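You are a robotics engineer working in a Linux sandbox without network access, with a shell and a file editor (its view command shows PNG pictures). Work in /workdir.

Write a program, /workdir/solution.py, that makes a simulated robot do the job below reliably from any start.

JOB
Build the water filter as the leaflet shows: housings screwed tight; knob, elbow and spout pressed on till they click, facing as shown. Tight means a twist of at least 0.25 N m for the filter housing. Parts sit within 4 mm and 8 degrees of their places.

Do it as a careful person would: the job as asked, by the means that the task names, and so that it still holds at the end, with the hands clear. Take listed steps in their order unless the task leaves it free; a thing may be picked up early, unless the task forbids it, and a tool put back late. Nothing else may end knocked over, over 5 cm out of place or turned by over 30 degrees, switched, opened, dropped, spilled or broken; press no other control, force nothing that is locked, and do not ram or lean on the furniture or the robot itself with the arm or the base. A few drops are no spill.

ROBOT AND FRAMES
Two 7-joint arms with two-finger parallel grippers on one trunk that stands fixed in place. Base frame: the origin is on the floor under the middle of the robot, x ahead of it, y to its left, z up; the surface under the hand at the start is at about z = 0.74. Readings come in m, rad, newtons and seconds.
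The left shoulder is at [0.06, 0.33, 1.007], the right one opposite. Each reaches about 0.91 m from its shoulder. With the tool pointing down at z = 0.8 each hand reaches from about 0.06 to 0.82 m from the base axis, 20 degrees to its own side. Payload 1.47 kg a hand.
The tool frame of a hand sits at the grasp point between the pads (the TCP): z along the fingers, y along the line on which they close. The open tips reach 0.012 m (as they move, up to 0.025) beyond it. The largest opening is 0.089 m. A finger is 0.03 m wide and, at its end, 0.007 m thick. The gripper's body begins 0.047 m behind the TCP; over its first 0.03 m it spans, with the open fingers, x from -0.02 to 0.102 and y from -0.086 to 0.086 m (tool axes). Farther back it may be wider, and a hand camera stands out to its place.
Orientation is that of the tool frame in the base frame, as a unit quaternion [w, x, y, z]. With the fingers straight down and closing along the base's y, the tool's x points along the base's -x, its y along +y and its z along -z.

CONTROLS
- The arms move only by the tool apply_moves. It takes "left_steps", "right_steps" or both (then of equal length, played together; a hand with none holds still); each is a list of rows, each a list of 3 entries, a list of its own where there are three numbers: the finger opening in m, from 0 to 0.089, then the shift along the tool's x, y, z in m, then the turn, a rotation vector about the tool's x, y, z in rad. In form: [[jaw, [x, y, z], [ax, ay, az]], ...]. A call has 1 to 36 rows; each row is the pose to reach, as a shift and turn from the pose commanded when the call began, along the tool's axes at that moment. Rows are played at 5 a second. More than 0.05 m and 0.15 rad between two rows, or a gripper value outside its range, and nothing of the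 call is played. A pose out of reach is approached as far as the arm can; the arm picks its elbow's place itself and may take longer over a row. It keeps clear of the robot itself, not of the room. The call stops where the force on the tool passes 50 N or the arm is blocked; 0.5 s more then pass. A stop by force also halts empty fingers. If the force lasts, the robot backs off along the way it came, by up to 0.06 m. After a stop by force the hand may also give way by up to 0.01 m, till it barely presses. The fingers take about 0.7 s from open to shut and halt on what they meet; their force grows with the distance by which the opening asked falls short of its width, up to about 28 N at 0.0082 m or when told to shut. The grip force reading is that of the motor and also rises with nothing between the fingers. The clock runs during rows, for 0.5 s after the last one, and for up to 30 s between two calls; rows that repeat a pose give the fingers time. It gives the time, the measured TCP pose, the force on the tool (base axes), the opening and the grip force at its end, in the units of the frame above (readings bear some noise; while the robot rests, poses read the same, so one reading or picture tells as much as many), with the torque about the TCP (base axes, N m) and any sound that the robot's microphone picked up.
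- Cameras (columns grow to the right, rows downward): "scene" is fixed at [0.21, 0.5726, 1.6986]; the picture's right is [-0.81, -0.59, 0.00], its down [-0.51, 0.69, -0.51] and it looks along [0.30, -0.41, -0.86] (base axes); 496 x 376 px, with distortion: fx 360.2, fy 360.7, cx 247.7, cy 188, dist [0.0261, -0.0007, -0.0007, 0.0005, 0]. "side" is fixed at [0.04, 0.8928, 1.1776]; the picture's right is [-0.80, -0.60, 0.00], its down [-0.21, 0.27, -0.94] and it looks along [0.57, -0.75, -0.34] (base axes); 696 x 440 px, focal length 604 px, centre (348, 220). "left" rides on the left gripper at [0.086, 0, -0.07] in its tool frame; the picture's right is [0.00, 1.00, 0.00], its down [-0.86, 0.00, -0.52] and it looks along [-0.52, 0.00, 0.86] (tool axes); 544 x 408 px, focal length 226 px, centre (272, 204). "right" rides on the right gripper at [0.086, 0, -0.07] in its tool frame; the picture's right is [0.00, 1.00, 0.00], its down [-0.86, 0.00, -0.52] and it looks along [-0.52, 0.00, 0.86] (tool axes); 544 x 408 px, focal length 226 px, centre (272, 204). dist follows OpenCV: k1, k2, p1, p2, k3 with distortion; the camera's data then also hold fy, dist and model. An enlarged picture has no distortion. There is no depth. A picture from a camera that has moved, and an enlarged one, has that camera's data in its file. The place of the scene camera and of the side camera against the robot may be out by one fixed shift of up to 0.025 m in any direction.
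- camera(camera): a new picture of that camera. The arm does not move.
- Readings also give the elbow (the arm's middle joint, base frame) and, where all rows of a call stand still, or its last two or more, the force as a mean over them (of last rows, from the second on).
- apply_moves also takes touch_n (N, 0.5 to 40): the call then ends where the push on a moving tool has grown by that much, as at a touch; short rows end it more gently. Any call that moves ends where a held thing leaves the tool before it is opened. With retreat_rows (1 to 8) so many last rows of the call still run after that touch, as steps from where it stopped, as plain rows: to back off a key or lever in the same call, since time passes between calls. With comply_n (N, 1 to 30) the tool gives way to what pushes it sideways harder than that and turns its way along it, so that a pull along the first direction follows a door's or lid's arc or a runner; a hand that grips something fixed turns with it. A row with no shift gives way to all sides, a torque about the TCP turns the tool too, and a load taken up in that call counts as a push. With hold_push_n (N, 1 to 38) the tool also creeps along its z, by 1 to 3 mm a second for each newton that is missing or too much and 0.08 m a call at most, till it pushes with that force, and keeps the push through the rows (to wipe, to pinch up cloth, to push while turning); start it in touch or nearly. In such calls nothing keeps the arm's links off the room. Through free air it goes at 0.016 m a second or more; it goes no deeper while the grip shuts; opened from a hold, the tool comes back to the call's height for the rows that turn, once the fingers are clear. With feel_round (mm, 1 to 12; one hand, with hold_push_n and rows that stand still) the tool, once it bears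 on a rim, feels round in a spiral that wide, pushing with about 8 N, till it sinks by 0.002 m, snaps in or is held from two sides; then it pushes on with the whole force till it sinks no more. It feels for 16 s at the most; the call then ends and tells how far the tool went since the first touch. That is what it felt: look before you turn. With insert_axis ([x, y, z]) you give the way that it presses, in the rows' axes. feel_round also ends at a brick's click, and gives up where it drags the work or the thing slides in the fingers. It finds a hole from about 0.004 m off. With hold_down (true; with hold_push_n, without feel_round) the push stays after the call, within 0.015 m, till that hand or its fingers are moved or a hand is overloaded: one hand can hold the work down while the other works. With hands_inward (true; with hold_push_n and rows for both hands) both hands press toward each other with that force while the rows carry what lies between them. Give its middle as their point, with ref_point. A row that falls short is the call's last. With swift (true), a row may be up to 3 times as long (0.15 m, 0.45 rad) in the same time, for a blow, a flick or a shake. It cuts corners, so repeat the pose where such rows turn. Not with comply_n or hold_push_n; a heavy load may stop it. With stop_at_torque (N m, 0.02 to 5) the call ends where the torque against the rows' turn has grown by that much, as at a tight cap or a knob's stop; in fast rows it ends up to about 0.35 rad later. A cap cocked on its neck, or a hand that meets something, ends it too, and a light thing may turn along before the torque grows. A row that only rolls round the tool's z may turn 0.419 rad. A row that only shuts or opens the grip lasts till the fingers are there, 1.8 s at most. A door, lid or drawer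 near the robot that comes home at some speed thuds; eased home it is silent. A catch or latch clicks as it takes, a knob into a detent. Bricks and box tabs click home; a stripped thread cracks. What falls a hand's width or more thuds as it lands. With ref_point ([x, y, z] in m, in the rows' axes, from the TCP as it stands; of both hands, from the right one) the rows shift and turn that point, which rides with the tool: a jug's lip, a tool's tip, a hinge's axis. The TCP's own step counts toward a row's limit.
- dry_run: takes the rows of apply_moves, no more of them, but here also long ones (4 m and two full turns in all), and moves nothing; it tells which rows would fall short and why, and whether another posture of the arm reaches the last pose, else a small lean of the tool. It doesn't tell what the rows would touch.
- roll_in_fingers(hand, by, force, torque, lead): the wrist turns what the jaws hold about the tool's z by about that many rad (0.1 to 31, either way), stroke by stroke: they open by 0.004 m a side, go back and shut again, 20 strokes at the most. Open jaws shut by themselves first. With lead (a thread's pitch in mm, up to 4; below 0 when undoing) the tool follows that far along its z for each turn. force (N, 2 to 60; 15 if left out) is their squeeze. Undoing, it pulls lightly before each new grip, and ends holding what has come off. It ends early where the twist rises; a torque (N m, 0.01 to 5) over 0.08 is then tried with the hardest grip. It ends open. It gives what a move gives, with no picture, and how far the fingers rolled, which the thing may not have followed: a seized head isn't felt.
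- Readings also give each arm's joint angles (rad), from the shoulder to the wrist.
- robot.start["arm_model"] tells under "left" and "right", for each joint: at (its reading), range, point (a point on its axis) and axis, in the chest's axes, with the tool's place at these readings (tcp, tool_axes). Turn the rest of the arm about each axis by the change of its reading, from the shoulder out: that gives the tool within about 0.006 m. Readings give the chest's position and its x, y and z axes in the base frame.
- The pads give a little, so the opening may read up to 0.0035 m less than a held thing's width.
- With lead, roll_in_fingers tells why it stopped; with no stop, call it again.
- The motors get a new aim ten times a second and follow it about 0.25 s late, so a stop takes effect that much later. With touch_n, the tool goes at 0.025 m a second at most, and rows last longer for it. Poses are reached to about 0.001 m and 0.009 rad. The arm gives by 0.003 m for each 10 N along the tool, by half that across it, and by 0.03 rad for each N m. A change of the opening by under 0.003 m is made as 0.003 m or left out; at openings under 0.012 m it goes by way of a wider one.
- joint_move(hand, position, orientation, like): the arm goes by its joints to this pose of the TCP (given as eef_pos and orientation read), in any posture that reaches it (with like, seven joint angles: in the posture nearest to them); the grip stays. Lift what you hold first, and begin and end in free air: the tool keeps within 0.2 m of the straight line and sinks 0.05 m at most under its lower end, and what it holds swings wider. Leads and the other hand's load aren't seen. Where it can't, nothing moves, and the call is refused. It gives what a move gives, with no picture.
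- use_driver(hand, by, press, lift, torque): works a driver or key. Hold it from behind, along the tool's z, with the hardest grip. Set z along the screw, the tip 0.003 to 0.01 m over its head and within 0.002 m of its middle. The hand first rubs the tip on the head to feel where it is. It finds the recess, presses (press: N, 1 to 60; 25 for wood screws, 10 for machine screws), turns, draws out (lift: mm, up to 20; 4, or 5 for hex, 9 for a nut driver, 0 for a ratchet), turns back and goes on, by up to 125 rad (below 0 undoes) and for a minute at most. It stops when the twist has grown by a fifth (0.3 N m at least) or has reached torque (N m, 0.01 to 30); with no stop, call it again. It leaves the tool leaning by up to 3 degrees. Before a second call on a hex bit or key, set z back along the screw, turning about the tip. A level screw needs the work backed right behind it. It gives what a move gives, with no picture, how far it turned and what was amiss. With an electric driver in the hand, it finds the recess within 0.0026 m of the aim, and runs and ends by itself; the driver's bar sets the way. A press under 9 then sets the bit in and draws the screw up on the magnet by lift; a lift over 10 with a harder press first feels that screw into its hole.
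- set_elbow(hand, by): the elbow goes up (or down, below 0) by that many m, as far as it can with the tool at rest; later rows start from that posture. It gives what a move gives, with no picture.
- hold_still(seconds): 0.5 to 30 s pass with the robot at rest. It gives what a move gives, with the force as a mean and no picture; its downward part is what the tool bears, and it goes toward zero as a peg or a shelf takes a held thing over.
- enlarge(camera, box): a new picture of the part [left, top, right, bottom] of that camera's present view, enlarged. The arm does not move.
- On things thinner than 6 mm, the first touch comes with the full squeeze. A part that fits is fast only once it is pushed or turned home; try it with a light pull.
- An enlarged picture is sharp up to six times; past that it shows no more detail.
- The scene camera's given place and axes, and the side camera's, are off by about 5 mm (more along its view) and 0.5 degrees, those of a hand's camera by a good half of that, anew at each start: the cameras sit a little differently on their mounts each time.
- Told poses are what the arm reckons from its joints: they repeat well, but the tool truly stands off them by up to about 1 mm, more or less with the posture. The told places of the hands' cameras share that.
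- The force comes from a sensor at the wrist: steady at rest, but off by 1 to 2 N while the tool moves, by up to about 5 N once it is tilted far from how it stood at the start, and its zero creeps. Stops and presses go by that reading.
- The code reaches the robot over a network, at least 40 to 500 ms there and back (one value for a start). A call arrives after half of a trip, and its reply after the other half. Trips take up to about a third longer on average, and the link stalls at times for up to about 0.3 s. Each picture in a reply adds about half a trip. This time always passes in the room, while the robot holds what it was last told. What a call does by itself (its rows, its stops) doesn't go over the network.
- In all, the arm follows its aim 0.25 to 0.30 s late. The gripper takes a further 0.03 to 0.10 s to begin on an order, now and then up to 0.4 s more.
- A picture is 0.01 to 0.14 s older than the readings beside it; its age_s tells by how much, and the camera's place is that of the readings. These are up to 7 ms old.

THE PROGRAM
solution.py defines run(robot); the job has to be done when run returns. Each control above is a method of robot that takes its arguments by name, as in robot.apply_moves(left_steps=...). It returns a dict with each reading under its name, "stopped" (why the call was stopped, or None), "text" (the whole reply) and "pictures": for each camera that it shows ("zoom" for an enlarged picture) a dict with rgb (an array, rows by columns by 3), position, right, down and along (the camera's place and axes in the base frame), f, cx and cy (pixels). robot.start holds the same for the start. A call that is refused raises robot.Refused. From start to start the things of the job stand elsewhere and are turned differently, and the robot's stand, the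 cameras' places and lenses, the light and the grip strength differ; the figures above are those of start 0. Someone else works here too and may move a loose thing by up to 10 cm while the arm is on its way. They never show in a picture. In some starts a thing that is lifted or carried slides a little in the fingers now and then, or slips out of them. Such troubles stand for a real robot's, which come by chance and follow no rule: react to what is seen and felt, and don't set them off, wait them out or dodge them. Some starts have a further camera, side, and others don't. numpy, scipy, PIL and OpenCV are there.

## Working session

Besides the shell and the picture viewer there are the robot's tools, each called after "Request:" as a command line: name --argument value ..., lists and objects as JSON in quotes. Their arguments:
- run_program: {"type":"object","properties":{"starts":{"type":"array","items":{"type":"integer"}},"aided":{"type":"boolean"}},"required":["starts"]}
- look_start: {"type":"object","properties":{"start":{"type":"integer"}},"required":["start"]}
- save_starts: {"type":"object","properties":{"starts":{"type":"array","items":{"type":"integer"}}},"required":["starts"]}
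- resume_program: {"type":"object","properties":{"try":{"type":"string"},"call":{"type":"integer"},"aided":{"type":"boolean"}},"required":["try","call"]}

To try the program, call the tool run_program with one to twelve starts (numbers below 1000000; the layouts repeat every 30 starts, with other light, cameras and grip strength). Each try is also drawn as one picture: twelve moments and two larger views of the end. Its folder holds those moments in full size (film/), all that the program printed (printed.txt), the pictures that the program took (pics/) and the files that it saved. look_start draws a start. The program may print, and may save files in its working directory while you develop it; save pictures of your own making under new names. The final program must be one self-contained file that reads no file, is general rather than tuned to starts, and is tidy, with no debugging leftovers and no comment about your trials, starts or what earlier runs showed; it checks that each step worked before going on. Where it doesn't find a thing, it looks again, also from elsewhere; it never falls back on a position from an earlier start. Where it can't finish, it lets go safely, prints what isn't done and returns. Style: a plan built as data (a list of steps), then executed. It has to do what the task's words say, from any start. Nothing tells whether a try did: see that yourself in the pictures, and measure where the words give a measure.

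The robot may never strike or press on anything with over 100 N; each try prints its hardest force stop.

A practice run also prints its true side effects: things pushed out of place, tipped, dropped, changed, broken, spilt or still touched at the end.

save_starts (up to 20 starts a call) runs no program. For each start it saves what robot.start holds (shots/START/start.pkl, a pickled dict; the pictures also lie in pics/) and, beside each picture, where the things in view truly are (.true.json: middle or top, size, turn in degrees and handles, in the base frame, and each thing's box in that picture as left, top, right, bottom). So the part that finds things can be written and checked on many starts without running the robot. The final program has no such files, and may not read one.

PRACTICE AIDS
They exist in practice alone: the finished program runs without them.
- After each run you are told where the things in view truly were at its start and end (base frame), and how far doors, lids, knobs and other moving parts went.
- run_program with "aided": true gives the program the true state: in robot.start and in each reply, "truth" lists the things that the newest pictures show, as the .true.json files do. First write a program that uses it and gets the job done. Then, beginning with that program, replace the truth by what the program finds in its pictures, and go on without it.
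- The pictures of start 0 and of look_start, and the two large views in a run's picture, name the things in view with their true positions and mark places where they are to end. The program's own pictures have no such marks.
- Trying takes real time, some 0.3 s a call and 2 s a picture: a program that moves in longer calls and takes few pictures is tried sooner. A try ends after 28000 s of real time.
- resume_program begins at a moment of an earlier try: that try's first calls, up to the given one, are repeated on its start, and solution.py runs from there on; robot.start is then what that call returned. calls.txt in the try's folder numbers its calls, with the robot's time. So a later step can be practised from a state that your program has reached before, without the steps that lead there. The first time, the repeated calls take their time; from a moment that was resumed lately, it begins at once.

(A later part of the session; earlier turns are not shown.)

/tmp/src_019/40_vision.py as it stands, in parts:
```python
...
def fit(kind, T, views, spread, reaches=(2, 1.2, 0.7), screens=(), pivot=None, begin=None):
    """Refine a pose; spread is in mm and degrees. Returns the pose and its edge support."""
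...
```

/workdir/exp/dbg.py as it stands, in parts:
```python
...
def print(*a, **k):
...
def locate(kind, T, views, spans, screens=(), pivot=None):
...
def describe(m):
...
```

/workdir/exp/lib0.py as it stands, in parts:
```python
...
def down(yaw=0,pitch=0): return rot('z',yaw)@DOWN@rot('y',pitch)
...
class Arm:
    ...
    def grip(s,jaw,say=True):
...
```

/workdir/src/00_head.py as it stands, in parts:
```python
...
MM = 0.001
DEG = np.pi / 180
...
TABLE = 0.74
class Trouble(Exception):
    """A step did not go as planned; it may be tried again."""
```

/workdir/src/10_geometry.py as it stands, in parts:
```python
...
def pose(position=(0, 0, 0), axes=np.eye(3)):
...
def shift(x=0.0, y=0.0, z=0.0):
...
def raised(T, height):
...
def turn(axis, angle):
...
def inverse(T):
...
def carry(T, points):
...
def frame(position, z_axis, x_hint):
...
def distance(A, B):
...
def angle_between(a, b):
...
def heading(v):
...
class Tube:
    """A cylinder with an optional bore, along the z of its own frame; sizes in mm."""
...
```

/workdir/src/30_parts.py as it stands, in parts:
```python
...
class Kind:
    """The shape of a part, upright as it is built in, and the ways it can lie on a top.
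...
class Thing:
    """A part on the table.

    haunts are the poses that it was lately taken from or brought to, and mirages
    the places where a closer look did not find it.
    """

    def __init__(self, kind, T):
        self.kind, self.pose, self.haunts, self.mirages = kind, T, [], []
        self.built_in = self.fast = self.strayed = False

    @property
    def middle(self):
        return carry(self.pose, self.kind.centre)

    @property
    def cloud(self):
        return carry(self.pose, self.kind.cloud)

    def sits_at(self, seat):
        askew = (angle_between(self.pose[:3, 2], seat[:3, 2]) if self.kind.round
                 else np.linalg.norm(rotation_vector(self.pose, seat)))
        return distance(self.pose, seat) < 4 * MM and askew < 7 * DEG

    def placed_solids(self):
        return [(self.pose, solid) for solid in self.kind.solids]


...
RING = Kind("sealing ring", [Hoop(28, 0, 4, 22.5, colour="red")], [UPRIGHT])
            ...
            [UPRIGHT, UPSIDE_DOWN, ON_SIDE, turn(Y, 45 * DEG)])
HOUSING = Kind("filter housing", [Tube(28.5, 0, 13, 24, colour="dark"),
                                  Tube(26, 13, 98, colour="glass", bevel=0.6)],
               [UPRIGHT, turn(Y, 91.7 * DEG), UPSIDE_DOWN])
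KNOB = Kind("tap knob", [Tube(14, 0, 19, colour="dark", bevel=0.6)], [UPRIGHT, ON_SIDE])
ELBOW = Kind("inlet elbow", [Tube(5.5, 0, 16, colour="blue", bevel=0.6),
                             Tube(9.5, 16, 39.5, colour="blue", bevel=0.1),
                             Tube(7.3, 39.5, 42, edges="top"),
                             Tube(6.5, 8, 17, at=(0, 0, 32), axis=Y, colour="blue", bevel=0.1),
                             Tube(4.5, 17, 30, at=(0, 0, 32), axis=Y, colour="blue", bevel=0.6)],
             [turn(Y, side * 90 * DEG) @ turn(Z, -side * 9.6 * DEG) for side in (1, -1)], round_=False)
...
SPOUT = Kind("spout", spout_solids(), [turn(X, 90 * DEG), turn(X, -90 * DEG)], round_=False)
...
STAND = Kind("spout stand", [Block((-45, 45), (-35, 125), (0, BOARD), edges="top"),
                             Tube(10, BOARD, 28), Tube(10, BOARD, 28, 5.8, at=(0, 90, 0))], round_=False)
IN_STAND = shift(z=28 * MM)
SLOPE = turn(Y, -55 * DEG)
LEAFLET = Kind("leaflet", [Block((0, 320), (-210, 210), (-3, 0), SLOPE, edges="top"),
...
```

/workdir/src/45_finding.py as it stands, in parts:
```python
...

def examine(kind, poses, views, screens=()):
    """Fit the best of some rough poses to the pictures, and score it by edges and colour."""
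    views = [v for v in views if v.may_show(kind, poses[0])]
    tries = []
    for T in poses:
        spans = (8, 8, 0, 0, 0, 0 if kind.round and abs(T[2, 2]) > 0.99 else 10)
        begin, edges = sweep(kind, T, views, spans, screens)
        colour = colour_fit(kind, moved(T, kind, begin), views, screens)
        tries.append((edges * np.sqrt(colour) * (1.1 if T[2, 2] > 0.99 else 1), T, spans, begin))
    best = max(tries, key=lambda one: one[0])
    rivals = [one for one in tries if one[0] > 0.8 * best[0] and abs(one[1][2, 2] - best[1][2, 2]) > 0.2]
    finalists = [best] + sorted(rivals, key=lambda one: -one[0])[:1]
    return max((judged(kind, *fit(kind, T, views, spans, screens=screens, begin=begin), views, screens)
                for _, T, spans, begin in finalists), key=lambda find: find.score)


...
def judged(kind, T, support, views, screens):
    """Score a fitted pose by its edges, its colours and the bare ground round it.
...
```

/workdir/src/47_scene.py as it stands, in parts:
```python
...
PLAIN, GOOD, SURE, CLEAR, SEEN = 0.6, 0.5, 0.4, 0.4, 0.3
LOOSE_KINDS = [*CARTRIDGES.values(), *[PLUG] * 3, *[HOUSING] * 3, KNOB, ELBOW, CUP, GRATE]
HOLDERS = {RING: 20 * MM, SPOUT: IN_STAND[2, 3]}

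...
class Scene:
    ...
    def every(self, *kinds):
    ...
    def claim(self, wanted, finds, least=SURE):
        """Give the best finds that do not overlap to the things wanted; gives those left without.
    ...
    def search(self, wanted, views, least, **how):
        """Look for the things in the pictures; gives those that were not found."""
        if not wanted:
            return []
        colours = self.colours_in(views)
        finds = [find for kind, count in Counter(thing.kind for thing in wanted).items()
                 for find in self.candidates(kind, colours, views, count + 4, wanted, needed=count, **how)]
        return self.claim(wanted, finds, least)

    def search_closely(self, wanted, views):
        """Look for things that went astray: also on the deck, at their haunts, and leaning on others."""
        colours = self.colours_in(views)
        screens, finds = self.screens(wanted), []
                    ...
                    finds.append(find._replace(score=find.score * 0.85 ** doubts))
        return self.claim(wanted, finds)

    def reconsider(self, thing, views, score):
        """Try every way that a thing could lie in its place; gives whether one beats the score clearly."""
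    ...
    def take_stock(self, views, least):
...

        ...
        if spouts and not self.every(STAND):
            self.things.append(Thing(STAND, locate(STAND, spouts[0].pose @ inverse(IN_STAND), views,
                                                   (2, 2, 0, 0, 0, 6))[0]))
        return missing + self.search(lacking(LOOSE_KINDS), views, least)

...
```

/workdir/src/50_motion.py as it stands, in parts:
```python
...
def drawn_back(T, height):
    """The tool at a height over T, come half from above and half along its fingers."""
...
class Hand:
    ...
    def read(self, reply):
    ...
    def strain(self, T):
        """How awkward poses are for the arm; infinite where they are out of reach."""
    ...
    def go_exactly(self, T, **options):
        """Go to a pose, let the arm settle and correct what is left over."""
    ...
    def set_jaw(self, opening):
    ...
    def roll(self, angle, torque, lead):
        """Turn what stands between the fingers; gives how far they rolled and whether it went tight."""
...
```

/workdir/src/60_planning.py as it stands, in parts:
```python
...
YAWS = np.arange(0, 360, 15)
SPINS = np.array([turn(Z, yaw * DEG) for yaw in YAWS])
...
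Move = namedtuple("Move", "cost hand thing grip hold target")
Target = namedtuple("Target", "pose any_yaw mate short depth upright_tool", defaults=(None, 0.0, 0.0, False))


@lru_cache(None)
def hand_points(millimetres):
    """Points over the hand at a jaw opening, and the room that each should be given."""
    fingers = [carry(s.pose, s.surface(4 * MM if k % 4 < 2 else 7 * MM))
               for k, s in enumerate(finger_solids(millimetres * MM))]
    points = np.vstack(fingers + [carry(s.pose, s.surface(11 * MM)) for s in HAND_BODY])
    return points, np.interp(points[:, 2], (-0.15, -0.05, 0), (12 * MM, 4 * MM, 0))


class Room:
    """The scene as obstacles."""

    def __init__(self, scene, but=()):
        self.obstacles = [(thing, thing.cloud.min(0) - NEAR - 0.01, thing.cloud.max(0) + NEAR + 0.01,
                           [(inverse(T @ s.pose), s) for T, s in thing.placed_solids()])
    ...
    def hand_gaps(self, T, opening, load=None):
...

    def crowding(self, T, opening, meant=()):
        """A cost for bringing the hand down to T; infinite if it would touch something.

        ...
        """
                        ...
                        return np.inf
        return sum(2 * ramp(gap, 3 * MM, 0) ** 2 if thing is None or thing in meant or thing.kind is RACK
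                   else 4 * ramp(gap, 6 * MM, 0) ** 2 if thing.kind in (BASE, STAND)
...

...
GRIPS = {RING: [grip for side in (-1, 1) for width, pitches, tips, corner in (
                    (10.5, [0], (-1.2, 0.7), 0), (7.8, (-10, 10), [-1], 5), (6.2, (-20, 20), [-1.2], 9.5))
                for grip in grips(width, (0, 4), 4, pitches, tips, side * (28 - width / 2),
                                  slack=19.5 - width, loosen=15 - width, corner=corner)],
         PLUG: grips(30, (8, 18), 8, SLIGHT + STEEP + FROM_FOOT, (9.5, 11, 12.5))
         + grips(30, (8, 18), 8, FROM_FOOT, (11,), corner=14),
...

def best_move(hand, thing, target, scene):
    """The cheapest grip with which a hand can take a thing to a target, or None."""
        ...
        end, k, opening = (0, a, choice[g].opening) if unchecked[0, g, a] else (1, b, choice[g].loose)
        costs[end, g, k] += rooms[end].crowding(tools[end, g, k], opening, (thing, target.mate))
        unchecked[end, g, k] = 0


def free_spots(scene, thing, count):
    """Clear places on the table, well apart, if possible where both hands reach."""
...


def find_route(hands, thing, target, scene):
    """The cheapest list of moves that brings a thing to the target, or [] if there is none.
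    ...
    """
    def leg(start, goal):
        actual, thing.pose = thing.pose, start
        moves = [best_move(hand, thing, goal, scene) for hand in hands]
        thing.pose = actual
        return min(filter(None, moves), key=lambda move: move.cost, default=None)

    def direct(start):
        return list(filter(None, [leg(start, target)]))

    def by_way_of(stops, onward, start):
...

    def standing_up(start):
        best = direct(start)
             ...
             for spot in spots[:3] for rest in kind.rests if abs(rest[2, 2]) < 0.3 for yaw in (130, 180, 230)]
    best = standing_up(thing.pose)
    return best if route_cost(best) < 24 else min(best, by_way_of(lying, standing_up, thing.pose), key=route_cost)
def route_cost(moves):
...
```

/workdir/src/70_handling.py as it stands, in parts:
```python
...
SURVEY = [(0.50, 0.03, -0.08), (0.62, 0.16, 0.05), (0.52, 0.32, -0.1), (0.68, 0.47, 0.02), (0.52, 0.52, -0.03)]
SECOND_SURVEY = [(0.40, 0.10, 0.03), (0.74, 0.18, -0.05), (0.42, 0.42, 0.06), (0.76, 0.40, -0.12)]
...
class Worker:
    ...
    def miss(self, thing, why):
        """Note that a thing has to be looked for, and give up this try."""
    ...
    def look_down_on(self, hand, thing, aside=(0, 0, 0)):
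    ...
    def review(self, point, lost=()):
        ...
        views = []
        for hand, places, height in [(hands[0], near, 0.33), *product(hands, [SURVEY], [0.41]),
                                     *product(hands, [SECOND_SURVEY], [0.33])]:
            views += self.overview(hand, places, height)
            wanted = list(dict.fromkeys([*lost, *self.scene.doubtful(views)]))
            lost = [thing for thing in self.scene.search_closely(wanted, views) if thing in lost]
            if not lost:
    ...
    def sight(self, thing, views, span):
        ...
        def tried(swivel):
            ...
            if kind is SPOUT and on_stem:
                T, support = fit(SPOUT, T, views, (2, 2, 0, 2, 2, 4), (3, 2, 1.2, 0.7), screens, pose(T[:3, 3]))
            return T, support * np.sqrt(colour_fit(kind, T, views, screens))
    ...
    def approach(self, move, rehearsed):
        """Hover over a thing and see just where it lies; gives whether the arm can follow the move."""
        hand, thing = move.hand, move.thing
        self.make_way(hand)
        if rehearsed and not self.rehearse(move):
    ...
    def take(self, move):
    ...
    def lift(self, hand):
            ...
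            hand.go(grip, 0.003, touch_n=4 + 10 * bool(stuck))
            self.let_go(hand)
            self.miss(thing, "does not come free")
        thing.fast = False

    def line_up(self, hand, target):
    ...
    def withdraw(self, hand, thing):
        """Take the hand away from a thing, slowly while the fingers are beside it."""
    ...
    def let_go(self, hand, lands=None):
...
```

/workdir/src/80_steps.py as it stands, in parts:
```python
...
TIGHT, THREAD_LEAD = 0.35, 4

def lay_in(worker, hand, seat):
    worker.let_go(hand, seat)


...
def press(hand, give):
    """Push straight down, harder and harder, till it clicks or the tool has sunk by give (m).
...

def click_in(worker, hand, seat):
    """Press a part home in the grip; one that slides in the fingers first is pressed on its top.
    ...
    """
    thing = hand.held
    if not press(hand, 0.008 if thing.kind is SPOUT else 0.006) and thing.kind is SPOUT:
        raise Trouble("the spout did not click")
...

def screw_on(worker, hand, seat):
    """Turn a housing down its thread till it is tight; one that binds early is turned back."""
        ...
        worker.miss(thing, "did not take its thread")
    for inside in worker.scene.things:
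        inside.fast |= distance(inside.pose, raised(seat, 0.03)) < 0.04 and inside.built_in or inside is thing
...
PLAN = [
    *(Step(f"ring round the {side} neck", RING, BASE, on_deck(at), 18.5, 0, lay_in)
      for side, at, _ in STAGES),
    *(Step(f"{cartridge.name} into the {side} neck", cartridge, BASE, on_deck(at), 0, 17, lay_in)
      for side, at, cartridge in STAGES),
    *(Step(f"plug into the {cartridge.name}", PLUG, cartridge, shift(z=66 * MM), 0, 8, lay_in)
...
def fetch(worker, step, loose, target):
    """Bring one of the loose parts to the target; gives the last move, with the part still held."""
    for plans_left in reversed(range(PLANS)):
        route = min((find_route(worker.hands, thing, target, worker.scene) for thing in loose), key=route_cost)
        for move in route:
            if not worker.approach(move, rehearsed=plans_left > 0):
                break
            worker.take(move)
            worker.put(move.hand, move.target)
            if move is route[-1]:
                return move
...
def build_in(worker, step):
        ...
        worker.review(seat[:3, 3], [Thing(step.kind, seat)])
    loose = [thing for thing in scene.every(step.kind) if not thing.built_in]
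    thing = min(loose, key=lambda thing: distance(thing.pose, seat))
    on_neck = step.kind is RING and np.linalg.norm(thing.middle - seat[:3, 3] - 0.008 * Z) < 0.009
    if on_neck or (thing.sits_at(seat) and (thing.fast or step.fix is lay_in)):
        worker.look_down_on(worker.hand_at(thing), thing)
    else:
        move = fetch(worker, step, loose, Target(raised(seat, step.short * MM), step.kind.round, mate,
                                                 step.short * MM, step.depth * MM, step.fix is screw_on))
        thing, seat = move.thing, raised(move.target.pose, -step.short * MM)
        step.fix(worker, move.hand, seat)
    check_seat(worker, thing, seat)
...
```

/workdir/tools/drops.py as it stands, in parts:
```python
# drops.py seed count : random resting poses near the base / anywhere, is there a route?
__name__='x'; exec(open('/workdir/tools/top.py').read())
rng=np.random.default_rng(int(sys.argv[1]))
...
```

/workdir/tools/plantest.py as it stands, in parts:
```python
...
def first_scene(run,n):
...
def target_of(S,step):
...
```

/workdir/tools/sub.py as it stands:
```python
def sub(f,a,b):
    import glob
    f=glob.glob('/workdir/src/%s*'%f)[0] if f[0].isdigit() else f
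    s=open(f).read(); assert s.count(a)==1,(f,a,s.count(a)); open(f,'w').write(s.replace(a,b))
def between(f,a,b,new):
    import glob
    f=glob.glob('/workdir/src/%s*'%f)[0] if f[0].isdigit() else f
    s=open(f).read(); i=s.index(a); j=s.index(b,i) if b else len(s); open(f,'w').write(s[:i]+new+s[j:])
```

```bash
cd /workdir; python3 - <<'E'
exec(open('tools/sub.py').read())
# housing model
sub('30','''HOUSING = Kind("filter housing", [Tube(28.5, 0, 13, 24, colour="dark"),
                                  Tube(26, 13, 98, colour="glass", bevel=0.6)],
''','''HOUSING = Kind("filter housing", [Tube(28.5, 0, 14, 24, colour="dark"), Tube(26, 14, 95.4, colour="glass", bevel=0.2),
                                  Tube(22.5, 94, 98, colour="glass", edges="")],
''')
sub('30','''        self.built_in = self.fast = self.strayed = False
''','''        self.built_in = self.fast = self.strayed = False
        self.screwed = 0.0
''')
sub('30','''    haunts are the poses that it was lately taken from or brought to, and mirages
    the places where a closer look did not find it.
''','''    haunts are the poses that it was lately taken from or brought to, mirages the places where
    a closer look did not find it, and screwed is how far (rad) it has been turned down a thread.
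''')
# closed fingers count too
between('60','    def crowding(','        return sum(2 * ramp','''    def crowding(self, T, opening, meant=(), shut=None):
        """A cost for bringing the hand down to T; infinite if it would touch something.

        The first of the things meant is the one that the fingers shut on there, and lift straight up.
        """
        gaps, stages = {}, [(drawn_back(T, height), opening, ()) for height in (0, 0.012, 0.03, 0.055)]
        stages += [(raised(T, height), opening, meant[:1]) for height in (0.02, 0.045) if T[2, 2] > -0.99]
        for P, jaw, gripped in stages + [(T, shut, meant[:1])] * bool(shut):
            for thing, gap in self.hand_gaps(P, jaw).items():
                if thing not in gripped:
                    gaps[thing] = min(gap, gaps.get(thing, 1))
                    if gap < 0.5 * MM and (thing is None or thing.kind.sure):
                        return np.inf
''')
sub('60','crowding(tools[end, g, k], opening, (thing, target.mate))','crowding(tools[end, g, k], opening, (thing, target.mate), choice[g].width)')
# spout leaning in its bush
sub('45','''def examine(kind, poses, views, screens=()):''','''def fit_on_stem(T, views, screens):
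    """Refine the pose of a spout that stands in a bush, where it can lean a little."""
    return fit(SPOUT, T, views, (2, 2, 0, 2, 2, 4), (3, 2, 1.2, 0.7), screens, pose(T[:3, 3]))


def examine(kind, poses, views, screens=()):''')
sub('45','''    return max((judged(kind, *fit(kind, T, views, spans, screens=screens, begin=begin), views, screens)
                for _, T, spans, begin in finalists), key=lambda find: find.score)
''','''    fits = [fit(kind, T, views, spans, screens=screens, begin=begin) for _, T, spans, begin in finalists]
    fits += [fit_on_stem(T, views, screens) for T, _ in fits if kind is SPOUT and T[2, 2] > 0.99]
    return max((judged(kind, *one, views, screens) for one in fits), key=lambda find: find.score)
''')
sub('70','''fit(SPOUT, T, views, (2, 2, 0, 2, 2, 4), (3, 2, 1.2, 0.7), screens, pose(T[:3, 3]))''','fit_on_stem(T, views, screens)')
sub('47','''            self.things.append(Thing(STAND, locate(STAND, spouts[0].pose @ inverse(IN_STAND), views,
                                                   (2, 2, 0, 0, 0, 6))[0]))
''','''            guess = frame((*spouts[0].pose[:2, 3], TABLE), Z, spouts[0].pose[:3, 0])
            self.things.append(Thing(STAND, locate(STAND, guess, views, (2, 2, 0, 0, 0, 6))[0]))
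''')
sub('30','IN_STAND = shift(z=28 * MM)\n','')
sub('47','SPOUT: IN_STAND[2, 3]}','SPOUT: 28 * MM}')
# review: a last, more lenient pass
sub('47','def search_closely(self, wanted, views):','def search_closely(self, wanted, views, least):')
sub('47','''        return self.claim(wanted, finds)

    def reconsider''','''        return self.claim(wanted, finds, least)

    def reconsider''')
sub('70','''        for hand, places, height in [(hands[0], near, 0.33), *product(hands, [SURVEY], [0.41]),
                                     *product(hands, [SECOND_SURVEY], [0.33])]:
''','''        for hand, places, height, least in [(hands[0], near, 0.33, SURE), *product(hands, [SURVEY], [0.41], [SURE]),
                                            (hands[0], SECOND_SURVEY, 0.33, SURE), (hands[1], SECOND_SURVEY, 0.33, SEEN)]:
''')
sub('70','search_closely(wanted, views)','search_closely(wanted, views, least)')
sub('70','''            self.let_go(hand)
            self.miss(thing, "does not come free")
        thing.fast = False
''','''            self.let_go(hand)
            raise Trouble(f"the {thing.kind.name} does not come free")
        thing.fast, thing.screwed = False, 0.0
''')
# steps
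sub('80','''def lay_in(worker, hand, seat):
    worker.let_go(hand, seat)
''','''def on_neck(thing, seat):
    """Whether a ring or a housing is on the neck of its seat, be it not yet down."""
    aside, rise = np.hypot(*(thing.middle - seat[:3, 3])[:2]), thing.middle[2] - carry(seat, thing.kind.centre)[2]
    return thing.kind in (RING, HOUSING) and aside < (8 if thing.kind is RING else 5) * MM and rise < 15 * MM


def lay_in(worker, move, seat):
    worker.let_go(move.hand, seat)
''')
sub('80','''def click_in(worker, hand, seat):''','''def click_in(worker, move, seat):''')
sub('80','''    thing = hand.held
    if not press(''','''    hand, thing = move.hand, move.thing
    if not press(''')
between('80','def screw_on(','    for inside in','''def screw_on(worker, move, seat):
    """Turn a housing down its thread till it is tight; one that binds early is turned back."""
    hand, thing, tight = move.hand, move.thing, False
    hand.held = None
    hand.set_jaw(move.grip.loose)
    hand.go_exactly(frame((move.target.pose @ move.hold)[:3, 3], -Z, hand.pose[:3, 0]), touch_n=6)
    for _ in range(5):
        if not tight and hand.opening > move.grip.width / 2:
            rolled, tight = hand.roll(11, TIGHT, THREAD_LEAD)
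            thing.screwed += rolled
    if tight and thing.screwed > 10:
        thing.pose = seat
    elif tight:
        hand.roll(-thing.screwed - 1, 2 * TIGHT, -THREAD_LEAD)
        thing.screwed = 0.0
    hand.set_jaw(move.grip.loose)
    worker.withdraw(hand, thing)
    if thing.pose is not seat:
        worker.miss(thing, "did not take its thread")
''')
sub('80','''    """Bring one of the loose parts to the target; gives the last move, with the part still held."""''',
'''    """Bring one of the loose parts to the target; gives the last move, with the part still held.

    A housing that has begun to take its thread is left there, with the hand over it.
    """''')
sub('80','''                break
            worker.take(move)
''','''                break
            if move.thing.screwed and on_neck(move.thing, target.pose):
                return move
            worker.take(move)
''')
between('80','    loose = [thing for thing in scene.every(step.kind) if not','        worker.look_down_on(worker.hand_at','''    loose = [thing for thing in scene.every(step.kind) if not thing.built_in]
    thing = min(loose, key=lambda thing: distance(thing.pose, seat))
    loose = [thing] if distance(thing.pose, seat) < 0.03 else loose
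    if (step.kind is RING and on_neck(thing, seat)) or (thing.sits_at(seat) and (thing.fast or step.fix is lay_in)):
''')
sub('80','step.fix(worker, move.hand, seat)','step.fix(worker, move, seat)')
sub('80','''    """Whether a ring or a housing is on the neck of its seat, be it not yet down."""
    aside, rise = np.hypot(*(thing.middle - seat[:3, 3])[:2]), thing.middle[2] - carry(seat, thing.kind.centre)[2]
    return thing.kind in (RING, HOUSING) and aside < (8 if thing.kind is RING else 5) * MM and rise < 15 * MM
''','''    """Whether a ring or a housing is on the neck of its seat, be it not yet down."""
    off = thing.middle - carry(seat, thing.kind.centre)
    return np.hypot(*off[:2]) < 8 * MM and off[2] < 15 * MM
''')
E
grep -n "IN_STAND" src/* tools/*.py exp/dbg.py | head; cat tools/plantest.py
```

```text
# plantest.py run:start ...  plans the whole job on the surveyed scene
exec(open('/workdir/tools/lib.py').read())
import re
def first_scene(run,n):
    hands={s:Hand(FakeRobot(n),s) for s in ('left','right')}
    k=int(re.search(r'locate v(\d+)',open(f'/workdir/runs/{run}_start{n}/log.txt').read())[1])
    v=load_view(f'/workdir/runs/{run}_start{n}/v{k:03d}.pkl',hands); S=restore(v,hands)
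    if int(run)<20:
        for t in S.every(SPOUT): t.pose=t.pose@shift(z=3*MM)
    return S,list(hands.values())
def target_of(S,step):
    mate=S.every(step.mate)[0]
    return Target(raised(mate.pose @ step.seat, step.short * MM), step.kind.round, mate, step.short*MM, step.depth * MM, step.fix is screw_on)
if __name__=='__main__':
  for a in sys.argv[1:]:
    run,n=a.split(':'); S,hands=first_scene(run,int(n)); t00=time.time(); moves=0; out=[]
    for step in PLAN:
        t0=time.time(); loose=[t for t in S.every(step.kind) if not t.built_in]
        if not loose: out.append('missing '+step.words); continue
        target=target_of(S,step)
        route=min((find_route(hands,t,target,S) for t in loose),key=route_cost); moves+=len(route)
        if not route or len(route)>2 or max(m.cost for m in route)>9 or time.time()-t0>12: out.append('%s %.0fs: '%(step.words[:8]+step.words[-11:-5],time.time()-t0)+(' ; '.join(map(describe,route)) or 'NONE'))
        t=route[0].thing if route else loose[0]
        t.pose=target.mate.pose@step.seat; t.built_in=True
    print('==',a,moves,'moves %.0fs'%(time.time()-t00),*out,sep='\n   ' if out else ' ',flush=True)
```

```bash
cd /workdir; python3 - <<'E'
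exec(open('tools/sub.py').read())
sub('80','''    elif tight:
        hand.roll(-thing.screwed - 1, 2 * TIGHT, -THREAD_LEAD)
''','''    elif tight or thing.screwed > 50:
        hand.roll(-min(thing.screwed, 20) - 1, 2 * TIGHT, -THREAD_LEAD)
''')
sub('80','one that binds early is turned back."""','one that binds early, or never, is turned back."""')
E
(python3 tools/plantest.py 022:33 022:34 022:35 022:36 022:37 022:38 022:39 022:60 021:31 021:32 > /tmp/o0 2>&1 & python3 tools/plantest.py 021:40 021:41 021:42 022:43 021:44 021:45 022:46 021:47 021:48 021:49 > /tmp/o1 2>&1; wait); cat /tmp/o0 /tmp/o1 | cut -c1-200
```

```text
==
   022:33
   22
   moves 47s
   housing middle 3s: r c13.5 w52 p60>yaw-135 lean59 z1.0 [0.39 0.11] ; l c0.7 w52 p0>yaw44 lean0 z1.0 [0.59 0.08]
   housing  right 1s: r c14.1 w52 p60>yaw135 lean59 z1.0 [ 0.42 -0.21] ; r c0.8 w52 p0>yaw104 lean0 z1.0 [ 0.59 -0.  ]
   elbow pro the  33s: r c1.4 w40 p90>yaw-49 lean0 z0.0 [ 0.42 -0.02] ; l c5.6 w40 p-50>yaw-84 lean50 z1.0 [0.52 0.18] ; l c3.3 w19 p30>yaw89 lean29 z1.0 [0.52 0.18]
==
   022:34
   21
   moves 17s
   housing  right 0s: l c10.5 w52 p-30>yaw-135 lean29 z1.0 [ 0.4  -0.22] ; r c0.8 w52 p0>yaw105 lean0 z1.0 [ 0.59 -0.05]
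   elbow pro the  3s: r c10.1 w40 p-50>yaw20 lean50 z1.0 [0.52 0.13] ; l c1.8 w40 p10>yaw170 lean9 z1.0 [0.52 0.13]
==
   022:35
   22
   moves 21s
   housing  right 5s: r c1.0 w52 p-90>yaw130 lean1 z-0.0 [ 0.42 -0.13] ; l c5.3 w52 p-30>yaw-149 lean29 z1.0 [ 0.39 -0.09] ; r c0.8 w52 p0>yaw105 lean0 z1.0 [0.59 0.05]
==
   022:36
   23
   moves 55s
   housing  right 8s: r c0.5 w52 p90>yaw-50 lean1 z-0.0 [ 0.42 -0.13] ; l c5.3 w52 p-30>yaw-149 lean29 z1.0 [ 0.39 -0.09] ; r c0.7 w52 p0>yaw90 lean0 z1.0 [ 0.59 -0.1 ]
   elbow pro the  32s: r c0.8 w40 p90>yaw-49 lean0 z0.0 [ 0.41 -0.11] ; l c5.5 w40 p-50>yaw-84 lean50 z1.0 [0.52 0.09] ; l c3.3 w19 p30>yaw90 lean29 z1.0 [0.52 0.09]
==
   022:37
   23
   moves 56s
   housing middle 6s: r c3.1 w52 p-90>yaw130 lean1 z-0.0 [ 0.42 -0.13] ; l c5.5 w52 p-30>yaw-149 lean29 z1.0 [0.39 0.  ] ; l c0.7 w52 p0>yaw44 lean0 z1.0 [0.59 0.09]
   housing  right 2s: r c12.8 w52 p60>yaw-75 lean59 z1.0 [ 0.39 -0.09] ; r c0.8 w52 p0>yaw104 lean0 z1.0 [0.59 0.  ]
   elbow pro the  35s: r c1.8 w40 p90>yaw-49 lean0 z0.0 [ 0.42 -0.02] ; l c5.6 w40 p-50>yaw-84 lean50 z1.0 [0.52 0.19] ; l c3.3 w19 p30>yaw89 lean29 z1.0 [0.52 0.19]
== 022:38 21 moves 9s
==
   022:39
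   21
   moves 9s
   housing  right 1s: r c9.4 w52 p60>yaw-90 lean59 z1.0 [ 0.42 -0.09] ; l c0.9 w52 p0>yaw44 lean0 z1.0 [0.59 0.1 ]
==
   022:60
   21
   moves 23s
   housing  right 4s: r c1.9 w52 p-90>yaw130 lean1 z-0.0 [ 0.42 -0.13] ; l c5.3 w52 p-30>yaw-149 lean29 z1.0 [ 0.39 -0.09] ; r c0.8 w52 p0>yaw104 lean0 z1.0 [ 0.59 -0.  ]
== 021:31 21 moves 13s
==
   021:32
   21
   moves 22s
   housing  right 3s: r c12.8 w52 p60>yaw-90 lean59 z1.0 [0.42 0.  ] ; l c0.8 w52 p0>yaw45 lean0 z1.0 [0.64 0.1 ]
==
   021:40
   22
   moves 40s
   elbow pro the  29s: r c2.9 w19 p-90>yaw-130 lean0 z0.0 [0.44 0.01] ; r c5.4 w40 p-50>yaw5 lean50 z1.0 [0.52 0.08] ; r c1.7 w40 p10>yaw-9 lean9 z1.0 [0.52 0.08]
==
   021:41
   22
   moves 43s
   elbow pro the  32s: l c2.1 w19 p-90>yaw-130 lean0 z0.0 [0.44 0.01] ; r c6.7 w40 p-50>yaw20 lean50 z1.0 [0.52 0.23] ; l c2.2 w40 p10>yaw170 lean9 z1.0 [0.52 0.23]
==
   021:42
   22
   moves 39s
   housing middle 1s: l c11.6 w52 p-50>yaw-105 lean50 z1.0 [0.39 0.  ] ; r c0.7 w52 p0>yaw105 lean0 z1.0 [ 0.59 -0.01]
   housing  right 0s: l c12.4 w52 p60>yaw59 lean59 z1.0 [ 0.39 -0.09] ; r c0.7 w52 p0>yaw90 lean0 z1.0 [ 0.59 -0.1 ]
   elbow pro the  28s: r c1.4 w40 p90>yaw-49 lean0 z0.0 [ 0.42 -0.11] ; l c5.5 w40 p-50>yaw-84 lean50 z1.0 [0.52 0.09] ; l c3.3 w19 p30>yaw90 lean29 z1.0 [0.52 0.09]
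==
   022:43
   22
   moves 39s
   elbow pro the  31s: r c1.4 w19 p-90>yaw-130 lean0 z0.0 [0.44 0.01] ; r c6.7 w40 p-50>yaw20 lean50 z1.0 [0.52 0.24] ; l c2.2 w40 p10>yaw170 lean9 z1.0 [0.52 0.24]
==
   021:44
   19
   moves 75s
   housing middle 4s: r c13.1 w52 p60>yaw-90 lean59 z1.0 [0.39 0.02] ; l c0.8 w52 p0>yaw59 lean0 z1.0 [0.59 0.19]
   housing  right 4s: r c15.6 w52 p-60>yaw150 lean59 z1.0 [0.39 0.02] ; l c0.8 w52 p0>yaw44 lean0 z1.0 [0.59 0.1 ]
   elbow pro the  60s: NONE
==
   021:45
   22
   moves 26s
   housing  right 1s: r c14.6 w52 p60>yaw-90 lean59 z1.0 [ 0.42 -0.09] ; l c0.9 w52 p0>yaw45 lean0 z1.0 [0.64 0.1 ]
   elbow pro the  18s: r c6.0 w19 p90>yaw-49 lean0 z0.0 [ 0.42 -0.02] ; l c5.8 w40 p-50>yaw-84 lean50 z1.0 [0.57 0.29] ; l c3.3 w19 p30>yaw90 lean29 z1.0 [0.57 0.29]
== 022:46 21 moves 19s
== 021:47 20 moves 11s
==
   021:48
   23
   moves 56s
   housing  right 4s: r c1.3 w52 p90>yaw-50 lean1 z-0.0 [ 0.34 -0.13] ; l c5.6 w52 p-30>yaw-149 lean29 z1.0 [ 0.39 -0.16] ; r c0.8 w52 p0>yaw105 lean0 z1.0 [ 0.59 -0.  ]
   elbow pro the  35s: l c0.6 w40 p90>yaw49 lean0 z0.0 [0.44 0.01] ; r c6.1 w40 p-50>yaw20 lean50 z1.0 [0.52 0.18] ; l c2.0 w40 p10>yaw170 lean9 z1.0 [0.52 0.18]
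==
   021:49
   22
   moves 46s
   elbow pro the  35s: r c6.1 w42 p90>yaw-40 lean9 z0.0 [0.44 0.01] ; r c5.9 w40 p-50>yaw20 lean50 z1.0 [0.52 0.14] ; l c1.8 w40 p10>yaw170 lean9 z1.0 [0.52 0.14]
```

```bash
cd /workdir; sed -i "s/sep='\\\\n   ' if out else ' '/sep=' '/; s/,\*out,sep/,*['\\\\n   '+o for o in out],sep/" tools/plantest.py; grep -h "TAKE.*elbow" runs/021_start44/log.txt runs/022_start3[3467]/log.txt | cut -c1-150; cat > /tmp/e1.py <<'E'
exec(open('/workdir/tools/top.py').read())
S,hands=first_scene('021',44)
for step in PLAN[:13]:
    t=[t for t in S.every(step.kind) if not t.built_in][0]; t.pose=S.every(step.mate)[0].pose@step.seat; t.built_in=True
step=PLAN[13]; t=S.every(ELBOW)[0]; print(t.pose)
old=Room.crowding
def cr(self,T,opening,meant=(),shut=None):
    a=old(self,T,opening,meant,None)
    if np.isfinite(a) and not np.isfinite(old(self,T,opening,meant,shut)):
        g=self.hand_gaps(T,shut); key=(tuple(sorted((k.kind.name if k else 'table',round(v*1000)) for k,v in g.items() if v<0.0005 and k is not meant[0])),round(shut*1000),round(angle_between(T[:3,2],-Z)/DEG/10)*10); cnt[key]+=1
    return a
cnt=Counter(); Room.crowding=cr
r=find_route(hands,t,target_of(S,step),S); print([describe(m) for m in r]); print(cnt.most_common(12))
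for m in r:
    for P in (m.thing.pose if m is r[0] else r[r.index(m)-1].target.pose,m.target.pose):
        T=P@m.hold; print({(k.kind.name if k else 'table'):round(v*1000,1) for k,v in Room(S,[t]).hand_gaps(T,m.grip.width).items() if v<0.006})
E
python3 /tmp/e1.py
```

```text
[486 1200s] TAKE [ 0.439 -0.29   0.748] inlet elbow r c0.9 g0.5 w40 p-90 [yaw-177 lean0>yaw130 lean0] to [ 0.421 -0.113  0.749]
[506 1235s] TAKE [ 0.415 -0.09   0.748] inlet elbow l c5.6 g0.2 w40 p-40 [yaw130 lean49>yaw-84 lean39] to [0.52  0.286 0.775]
[524 1272s] TAKE [0.51  0.284 0.796] inlet elbow l c4.9 g0.0 w19 p-40 [yaw14 lean39>yaw-90 lean39] to [0.52  0.286 0.775]
[504 1166s] TAKE [ 0.692 -0.422  0.748] inlet elbow r c1.4 g0.5 w40 p90 [yaw136 lean0>yaw-49 lean0] to [ 0.421 -0.023  0.749]
[525 1231s] TAKE [ 0.454 -0.073  0.748] inlet elbow r c1.1 g0.5 w19 p90 [yaw130 lean0>yaw-50 lean0] to [ 0.436 -0.01   0.749]
[542 1268s] TAKE [0.415 0.    0.748] inlet elbow l c5.6 g0.2 w40 p-50 [yaw130 lean39>yaw9 lean50] to [0.519 0.185 0.775]
[546 1277s] TAKE [ 0.415 -0.     0.748] inlet elbow r c7.6 g0.0 w40 p60 [yaw-49 lean29>yaw-170 lean59] to [0.519 0.185 0.775]
[594 1592s] TAKE [ 0.592 -0.285  0.76 ] inlet elbow r c8.5 g2.3 w40 p60 [yaw-78 lean29>yaw-144 lean59] to [0.518 0.135 0.775]
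[615 1644s] TAKE [0.525 0.128 0.796] inlet elbow r c3.2 g0.0 w40 p10 [yaw-144 lean9>yaw-9 lean9] to [0.518 0.135 0.775]
[485 1376s] TAKE [ 0.452 -0.269  0.748] inlet elbow r c7.9 g0.8 w40 p60 [yaw174 lean30>yaw-159 lean59] to [0.517 0.085 0.775]
[506 1425s] TAKE [0.522 0.076 0.796] inlet elbow r c1.3 g0.3 w40 p10 [yaw-159 lean9>yaw-9 lean9] to [0.517 0.085 0.775]
[475 1274s] TAKE [ 0.692 -0.2    0.76 ] inlet elbow r c1.1 g0.5 w40 p90 [yaw161 lean0>yaw-49 lean0] to [ 0.421 -0.023  0.749]
[495 1344s] TAKE [0.415 0.    0.748] inlet elbow l c5.2 g0.2 w40 p-50 [yaw130 lean39>yaw-84 lean50] to [0.519 0.185 0.775]
[516 1393s] TAKE [0.509 0.183 0.796] inlet elbow l c2.7 g0.0 w19 p30 [yaw-165 lean29>yaw89 lean29] to [0.519 0.185 0.775]
[516 1393s] TAKE [0.509 0.183 0.796] inlet elbow l c3.3 g0.0 w19 p-30 [yaw14 lean29>yaw-90 lean29] to [0.519 0.185 0.775]
[520 1405s] TAKE [0.508 0.184 0.796] inlet elbow l c0.7 g0.0 w40 p10 [yaw114 lean9>yaw129 lean9] to [0.519 0.185 0.775]
[539 1451s] TAKE [0.51  0.18  0.796] inlet elbow r c3.4 g0.5 w40 p10 [yaw-50 lean9>yaw-170 lean9] to [0.519 0.185 0.775]
[[-0.0087 -0.0513 -0.9986  0.4601]
 [ 0.1665  0.9847 -0.0521 -0.2989]
 [ 0.986  -0.1668  0.      0.7495]
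 [ 0.      0.      0.      1.    ]]
['r c0.9 w40 p-90>yaw130 lean0 z0.0 [ 0.42 -0.11]', 'l c5.6 w40 p-40>yaw-84 lean40 z1.0 [0.52 0.29]', 'l c2.7 w19 p30>yaw89 lean29 z1.0 [0.52 0.29]']
[(((('base', 0),), 40, 50), 88), (((('base', 0),), 19, 40), 84), (((('table', 0),), 40, 40), 36), (((('table', 0),), 40, 10), 29), (((('base', 0),), 40, 60), 9), (((('base', -1),), 40, 60), 8)]
{'table': np.float64(3.5)}
{'table': np.float64(3.5)}
{'table': np.float64(1.1)}
{'base': np.float64(1.5)}
{'base': np.float64(1.5)}
{'base': np.float64(1.6)}
```

```bash
cd /workdir; cat > /tmp/e2.py <<'E'
exec(open('/workdir/tools/top.py').read())
S,hands=first_scene('021',44)
for step in PLAN[:13]:
    t=[t for t in S.every(step.kind) if not t.built_in][0]; t.pose=S.every(step.mate)[0].pose@step.seat; t.built_in=True
step=PLAN[13]; t=S.every(ELBOW)[0]; target=target_of(S,step)
spots=list(free_spots(S,t,4)); print([s[:2,3].round(2) for s in spots]); P0=t.pose
for spot in spots[:3]:
  for rest in ELBOW.rests:
    for yaw in (130,180,230):
        L=spot@turn(Z,yaw*DEG-heading(rest[:3,2]))@rest
        t.pose=P0; a=[best_move(h,t,Target(L,False),S) for h in hands]
        t.pose=L; b=[best_move(h,t,target._replace(any_yaw=True),S) for h in hands]
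        print(spot[:2,3].round(2),yaw,int(rest[2,0]),[m and round(m.cost,1) for m in a],[describe(m) for m in b])
E
time python3 /tmp/e2.py | sed 's/np.float64//g'
```

```text
[array([0.42, 0.  ]), array([0.32, 0.  ]), array([ 0.42, -0.09]), array([0.42, 0.09])]
[0.42 0.  ] 130 0 [None, None] ['l c5.7 w40 p-50>yaw54 lean50 z1.0 [0.52 0.29]', 'r c8.6 w40 p-50>yaw69 lean50 z1.0 [0.52 0.29]']
[0.42 0.  ] 180 0 [None, None] ['l c5.7 w40 p-50>yaw54 lean50 z1.0 [0.52 0.29]', 'r c6.8 w40 p-50>yaw69 lean50 z1.0 [0.52 0.29]']
[0.42 0.  ] 230 0 [None, None] ['l c7.5 w40 p-50>yaw54 lean50 z1.0 [0.52 0.29]', 'r c6.7 w40 p-50>yaw69 lean50 z1.0 [0.52 0.29]']
[0.42 0.  ] 130 0 [(6.2), (1.1)] ['l c5.7 w40 p-50>yaw35 lean50 z1.0 [0.52 0.29]', 'r c9.0 w40 p-50>yaw35 lean50 z1.0 [0.52 0.29]']
[0.42 0.  ] 180 0 [(6.2), (1.1)] ['l c5.7 w40 p-50>yaw35 lean50 z1.0 [0.52 0.29]', 'r c7.2 w40 p-50>yaw35 lean50 z1.0 [0.52 0.29]']
[0.42 0.  ] 230 0 [(6.3), (1.1)] ['l c7.5 w40 p-50>yaw35 lean50 z1.0 [0.52 0.29]', 'r c7.2 w40 p-50>yaw35 lean50 z1.0 [0.52 0.29]']
[0.32 0.  ] 130 0 [None, None] ['l c9.0 w40 p-50>yaw54 lean50 z1.0 [0.52 0.29]', 'r c10.2 w40 p-50>yaw69 lean50 z1.0 [0.52 0.29]']
[0.32 0.  ] 180 0 [None, None] ['l c5.9 w40 p-50>yaw54 lean50 z1.0 [0.52 0.29]', 'r c7.0 w40 p-50>yaw69 lean50 z1.0 [0.52 0.29]']
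[0.32 0.  ] 230 0 [None, None] ['l c9.1 w40 p-50>yaw54 lean50 z1.0 [0.52 0.29]', 'r c10.1 w40 p-50>yaw69 lean50 z1.0 [0.52 0.29]']
[0.32 0.  ] 130 0 [(6.3), (1.1)] ['l c9.1 w40 p-50>yaw35 lean50 z1.0 [0.52 0.29]', 'r c10.7 w40 p-50>yaw35 lean50 z1.0 [0.52 0.29]']
[0.32 0.  ] 180 0 [(6.3), (1.1)] ['l c5.9 w40 p-50>yaw35 lean50 z1.0 [0.52 0.29]', 'r c7.4 w40 p-50>yaw35 lean50 z1.0 [0.52 0.29]']
[0.32 0.  ] 230 0 [(6.3), (1.2)] ['l c9.1 w40 p-50>yaw35 lean50 z1.0 [0.52 0.29]', 'r c10.5 w40 p-50>yaw35 lean50 z1.0 [0.52 0.29]']
[ 0.42 -0.09] 130 0 [None, None] ['l c5.9 w40 p-50>yaw54 lean50 z1.0 [0.52 0.29]', 'r c7.3 w40 p-50>yaw69 lean50 z1.0 [0.52 0.29]']
[ 0.42 -0.09] 180 0 [None, None] ['l c6.8 w40 p-50>yaw54 lean50 z1.0 [0.52 0.29]', 'r c7.7 w40 p-50>yaw69 lean50 z1.0 [0.52 0.29]']
[ 0.42 -0.09] 230 0 [None, None] ['none', 'r c9.2 w40 p-50>yaw69 lean50 z1.0 [0.52 0.29]']
[ 0.42 -0.09] 130 0 [(6.0), (0.9)] ['l c5.9 w40 p-50>yaw35 lean50 z1.0 [0.52 0.29]', 'r c7.7 w40 p-50>yaw35 lean50 z1.0 [0.52 0.29]']
[ 0.42 -0.09] 180 0 [(6.0), (0.9)] ['l c6.9 w40 p-50>yaw35 lean50 z1.0 [0.52 0.29]', 'r c8.1 w40 p-50>yaw35 lean50 z1.0 [0.52 0.29]']
[ 0.42 -0.09] 230 0 [(6.1), (0.9)] ['none', 'r c9.6 w40 p-50>yaw35 lean50 z1.0 [0.52 0.29]']
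real	0m17.245s
user	0m17.003s
sys	0m0.132s
```

```bash
cd /workdir; cp src/60_planning.py /tmp/60_old.py; python3 - <<'E'
exec(open('tools/sub.py').read())
sub('60','''Target = namedtuple("Target", "pose any_yaw mate short depth upright_tool", defaults=(None, 0.0, 0.0, False))
''','''Target = namedtuple("Target", "pose mate short depth upright_tool spins", defaults=(None, 0.0, 0.0, False, None))
''')
between('60','def best_move(','def free_spots','''def best_move(hands, thing, target, scene):
    """The cheapest hand and grip with which to take a thing to a target, or None.

    The target's spins tell what it costs to leave the thing turned about its own axis, for each of the YAWS.
    Room for the hand is checked only where the choice hangs on it.
    """
    choice = [grip for grip in GRIPS[thing.kind] if grip.pitch == 0 or not target.upright_tool]
    holds = SPINS @ np.array([grip.hold for grip in choice])[:, None]
    tools = np.stack([thing.pose @ holds, target.pose @ holds], axis=1)
    rooms = (Room(scene), Room(scene, [thing]))
    lean, slant = np.arccos(np.clip(-tools[..., 2, 2], -1, 1)), np.abs(tools[..., 2, 1])
    costs = np.where((lean > 72 * DEG) | (slant > 0.52), np.inf, (lean / (30 * DEG)) ** 2 + (slant / 0.25) ** 2)
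    costs[:, 0] += [np.where(np.isin(YAWS, grip.yaws), grip.cost, np.inf) for grip in choice]
    strains, unchecked = np.stack([hand.strain(tools) for hand in hands], axis=1), np.full(costs.shape, 0.4)
    spins = np.where((YAWS == 0) | thing.kind.round, 0, np.inf) if target.spins is None else target.spins
    spun = circulant(spins).T

    def cheapest(g):
        ends = strains[g] + costs[g] + unchecked[g]
        totals = ends[:, 0, :, None] + ends[:, 1, None, :] + spun
        return totals.min(), *np.unravel_index(totals.argmin(), totals.shape), g

    queue = sorted(map(cheapest, range(len(choice))))
    while np.isfinite(queue[0][0]):
        total, h, a, b, g = queue[0]
        if not unchecked[g, 0, a] and not unchecked[g, 1, b]:
            return Move(total - spun[a, b] + 2 * distance(thing.pose, target.pose), hands[h], thing, choice[g],
                        holds[g, a], target._replace(pose=target.pose @ SPINS[b] @ SPINS[a].T))
        end, k, opening = (0, a, choice[g].opening) if unchecked[g, 0, a] else (1, b, choice[g].loose)
        costs[g, end, k] += rooms[end].crowding(tools[g, end, k], opening, (thing, target.mate), choice[g].width)
        unchecked[g, end, k] = 0
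        heapreplace(queue, cheapest(g))
    return None


''')
between('60','    def leg(start, goal):','    def direct(','''    def leg(start, goal):
        actual, thing.pose = thing.pose, start
        move = best_move(hands, thing, goal, scene)
        thing.pose = actual
        return move

''')
between('60','    def standing_up(start):','    best = standing_up(thing.pose)','''    @lru_cache(None)
    def standing():
        if thing.kind.round:
            return [Target(spot) for spot in spots]
        return [target._replace(spins=np.array([route_cost(direct(target.pose @ spin)) for spin in SPINS]))]

    def standing_up(start):
        best = direct(start)
        return best if route_cost(best) < 11 else min(best, by_way_of(standing(), direct, start), key=route_cost)

    spots = list(free_spots(scene, thing, 4))
    lying = [Target(spot @ turn(Z, yaw * DEG - heading(rest[:3, 2])) @ rest)
             for spot in spots[:3] for rest in thing.kind.rests if abs(rest[2, 2]) < 0.3 for yaw in (130, 180, 230)]
''')
sub('80','''Target(raised(seat, step.short * MM), step.kind.round, mate,
                                                 step.short * MM, step.depth * MM, step.fix is screw_on))''','''Target(raised(seat, step.short * MM), mate, step.short * MM,
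                                                 step.depth * MM, step.fix is screw_on))''')
sub('tools/plantest.py','step.kind.round, mate','mate')
E
cat src/00_head.py; grep -n "any_yaw\|kind.round, mate" src/* tools/*.py exp/dbg.py
```

```text
"""Build the water filter as its leaflet shows.

Every part has a simple solid model. The hand cameras find the parts by colour and
fit the models to the edges in the pictures; grips and paths are chosen against the
same models. PLAN, at the end, lists the steps; each is checked before the next.
"""
import re
from collections import Counter, namedtuple
from contextlib import suppress
from functools import lru_cache
from itertools import product

import cv2
import numpy as np
from scipy.ndimage import maximum_filter
from scipy.optimize import least_squares
from scipy.spatial import KDTree
from scipy.spatial.transform import Rotation

MM = 0.001
DEG = np.pi / 180
X, Y, Z = np.eye(3)
TABLE = 0.74


class Trouble(Exception):
    """A step did not go as planned; it may be tried again."""
```

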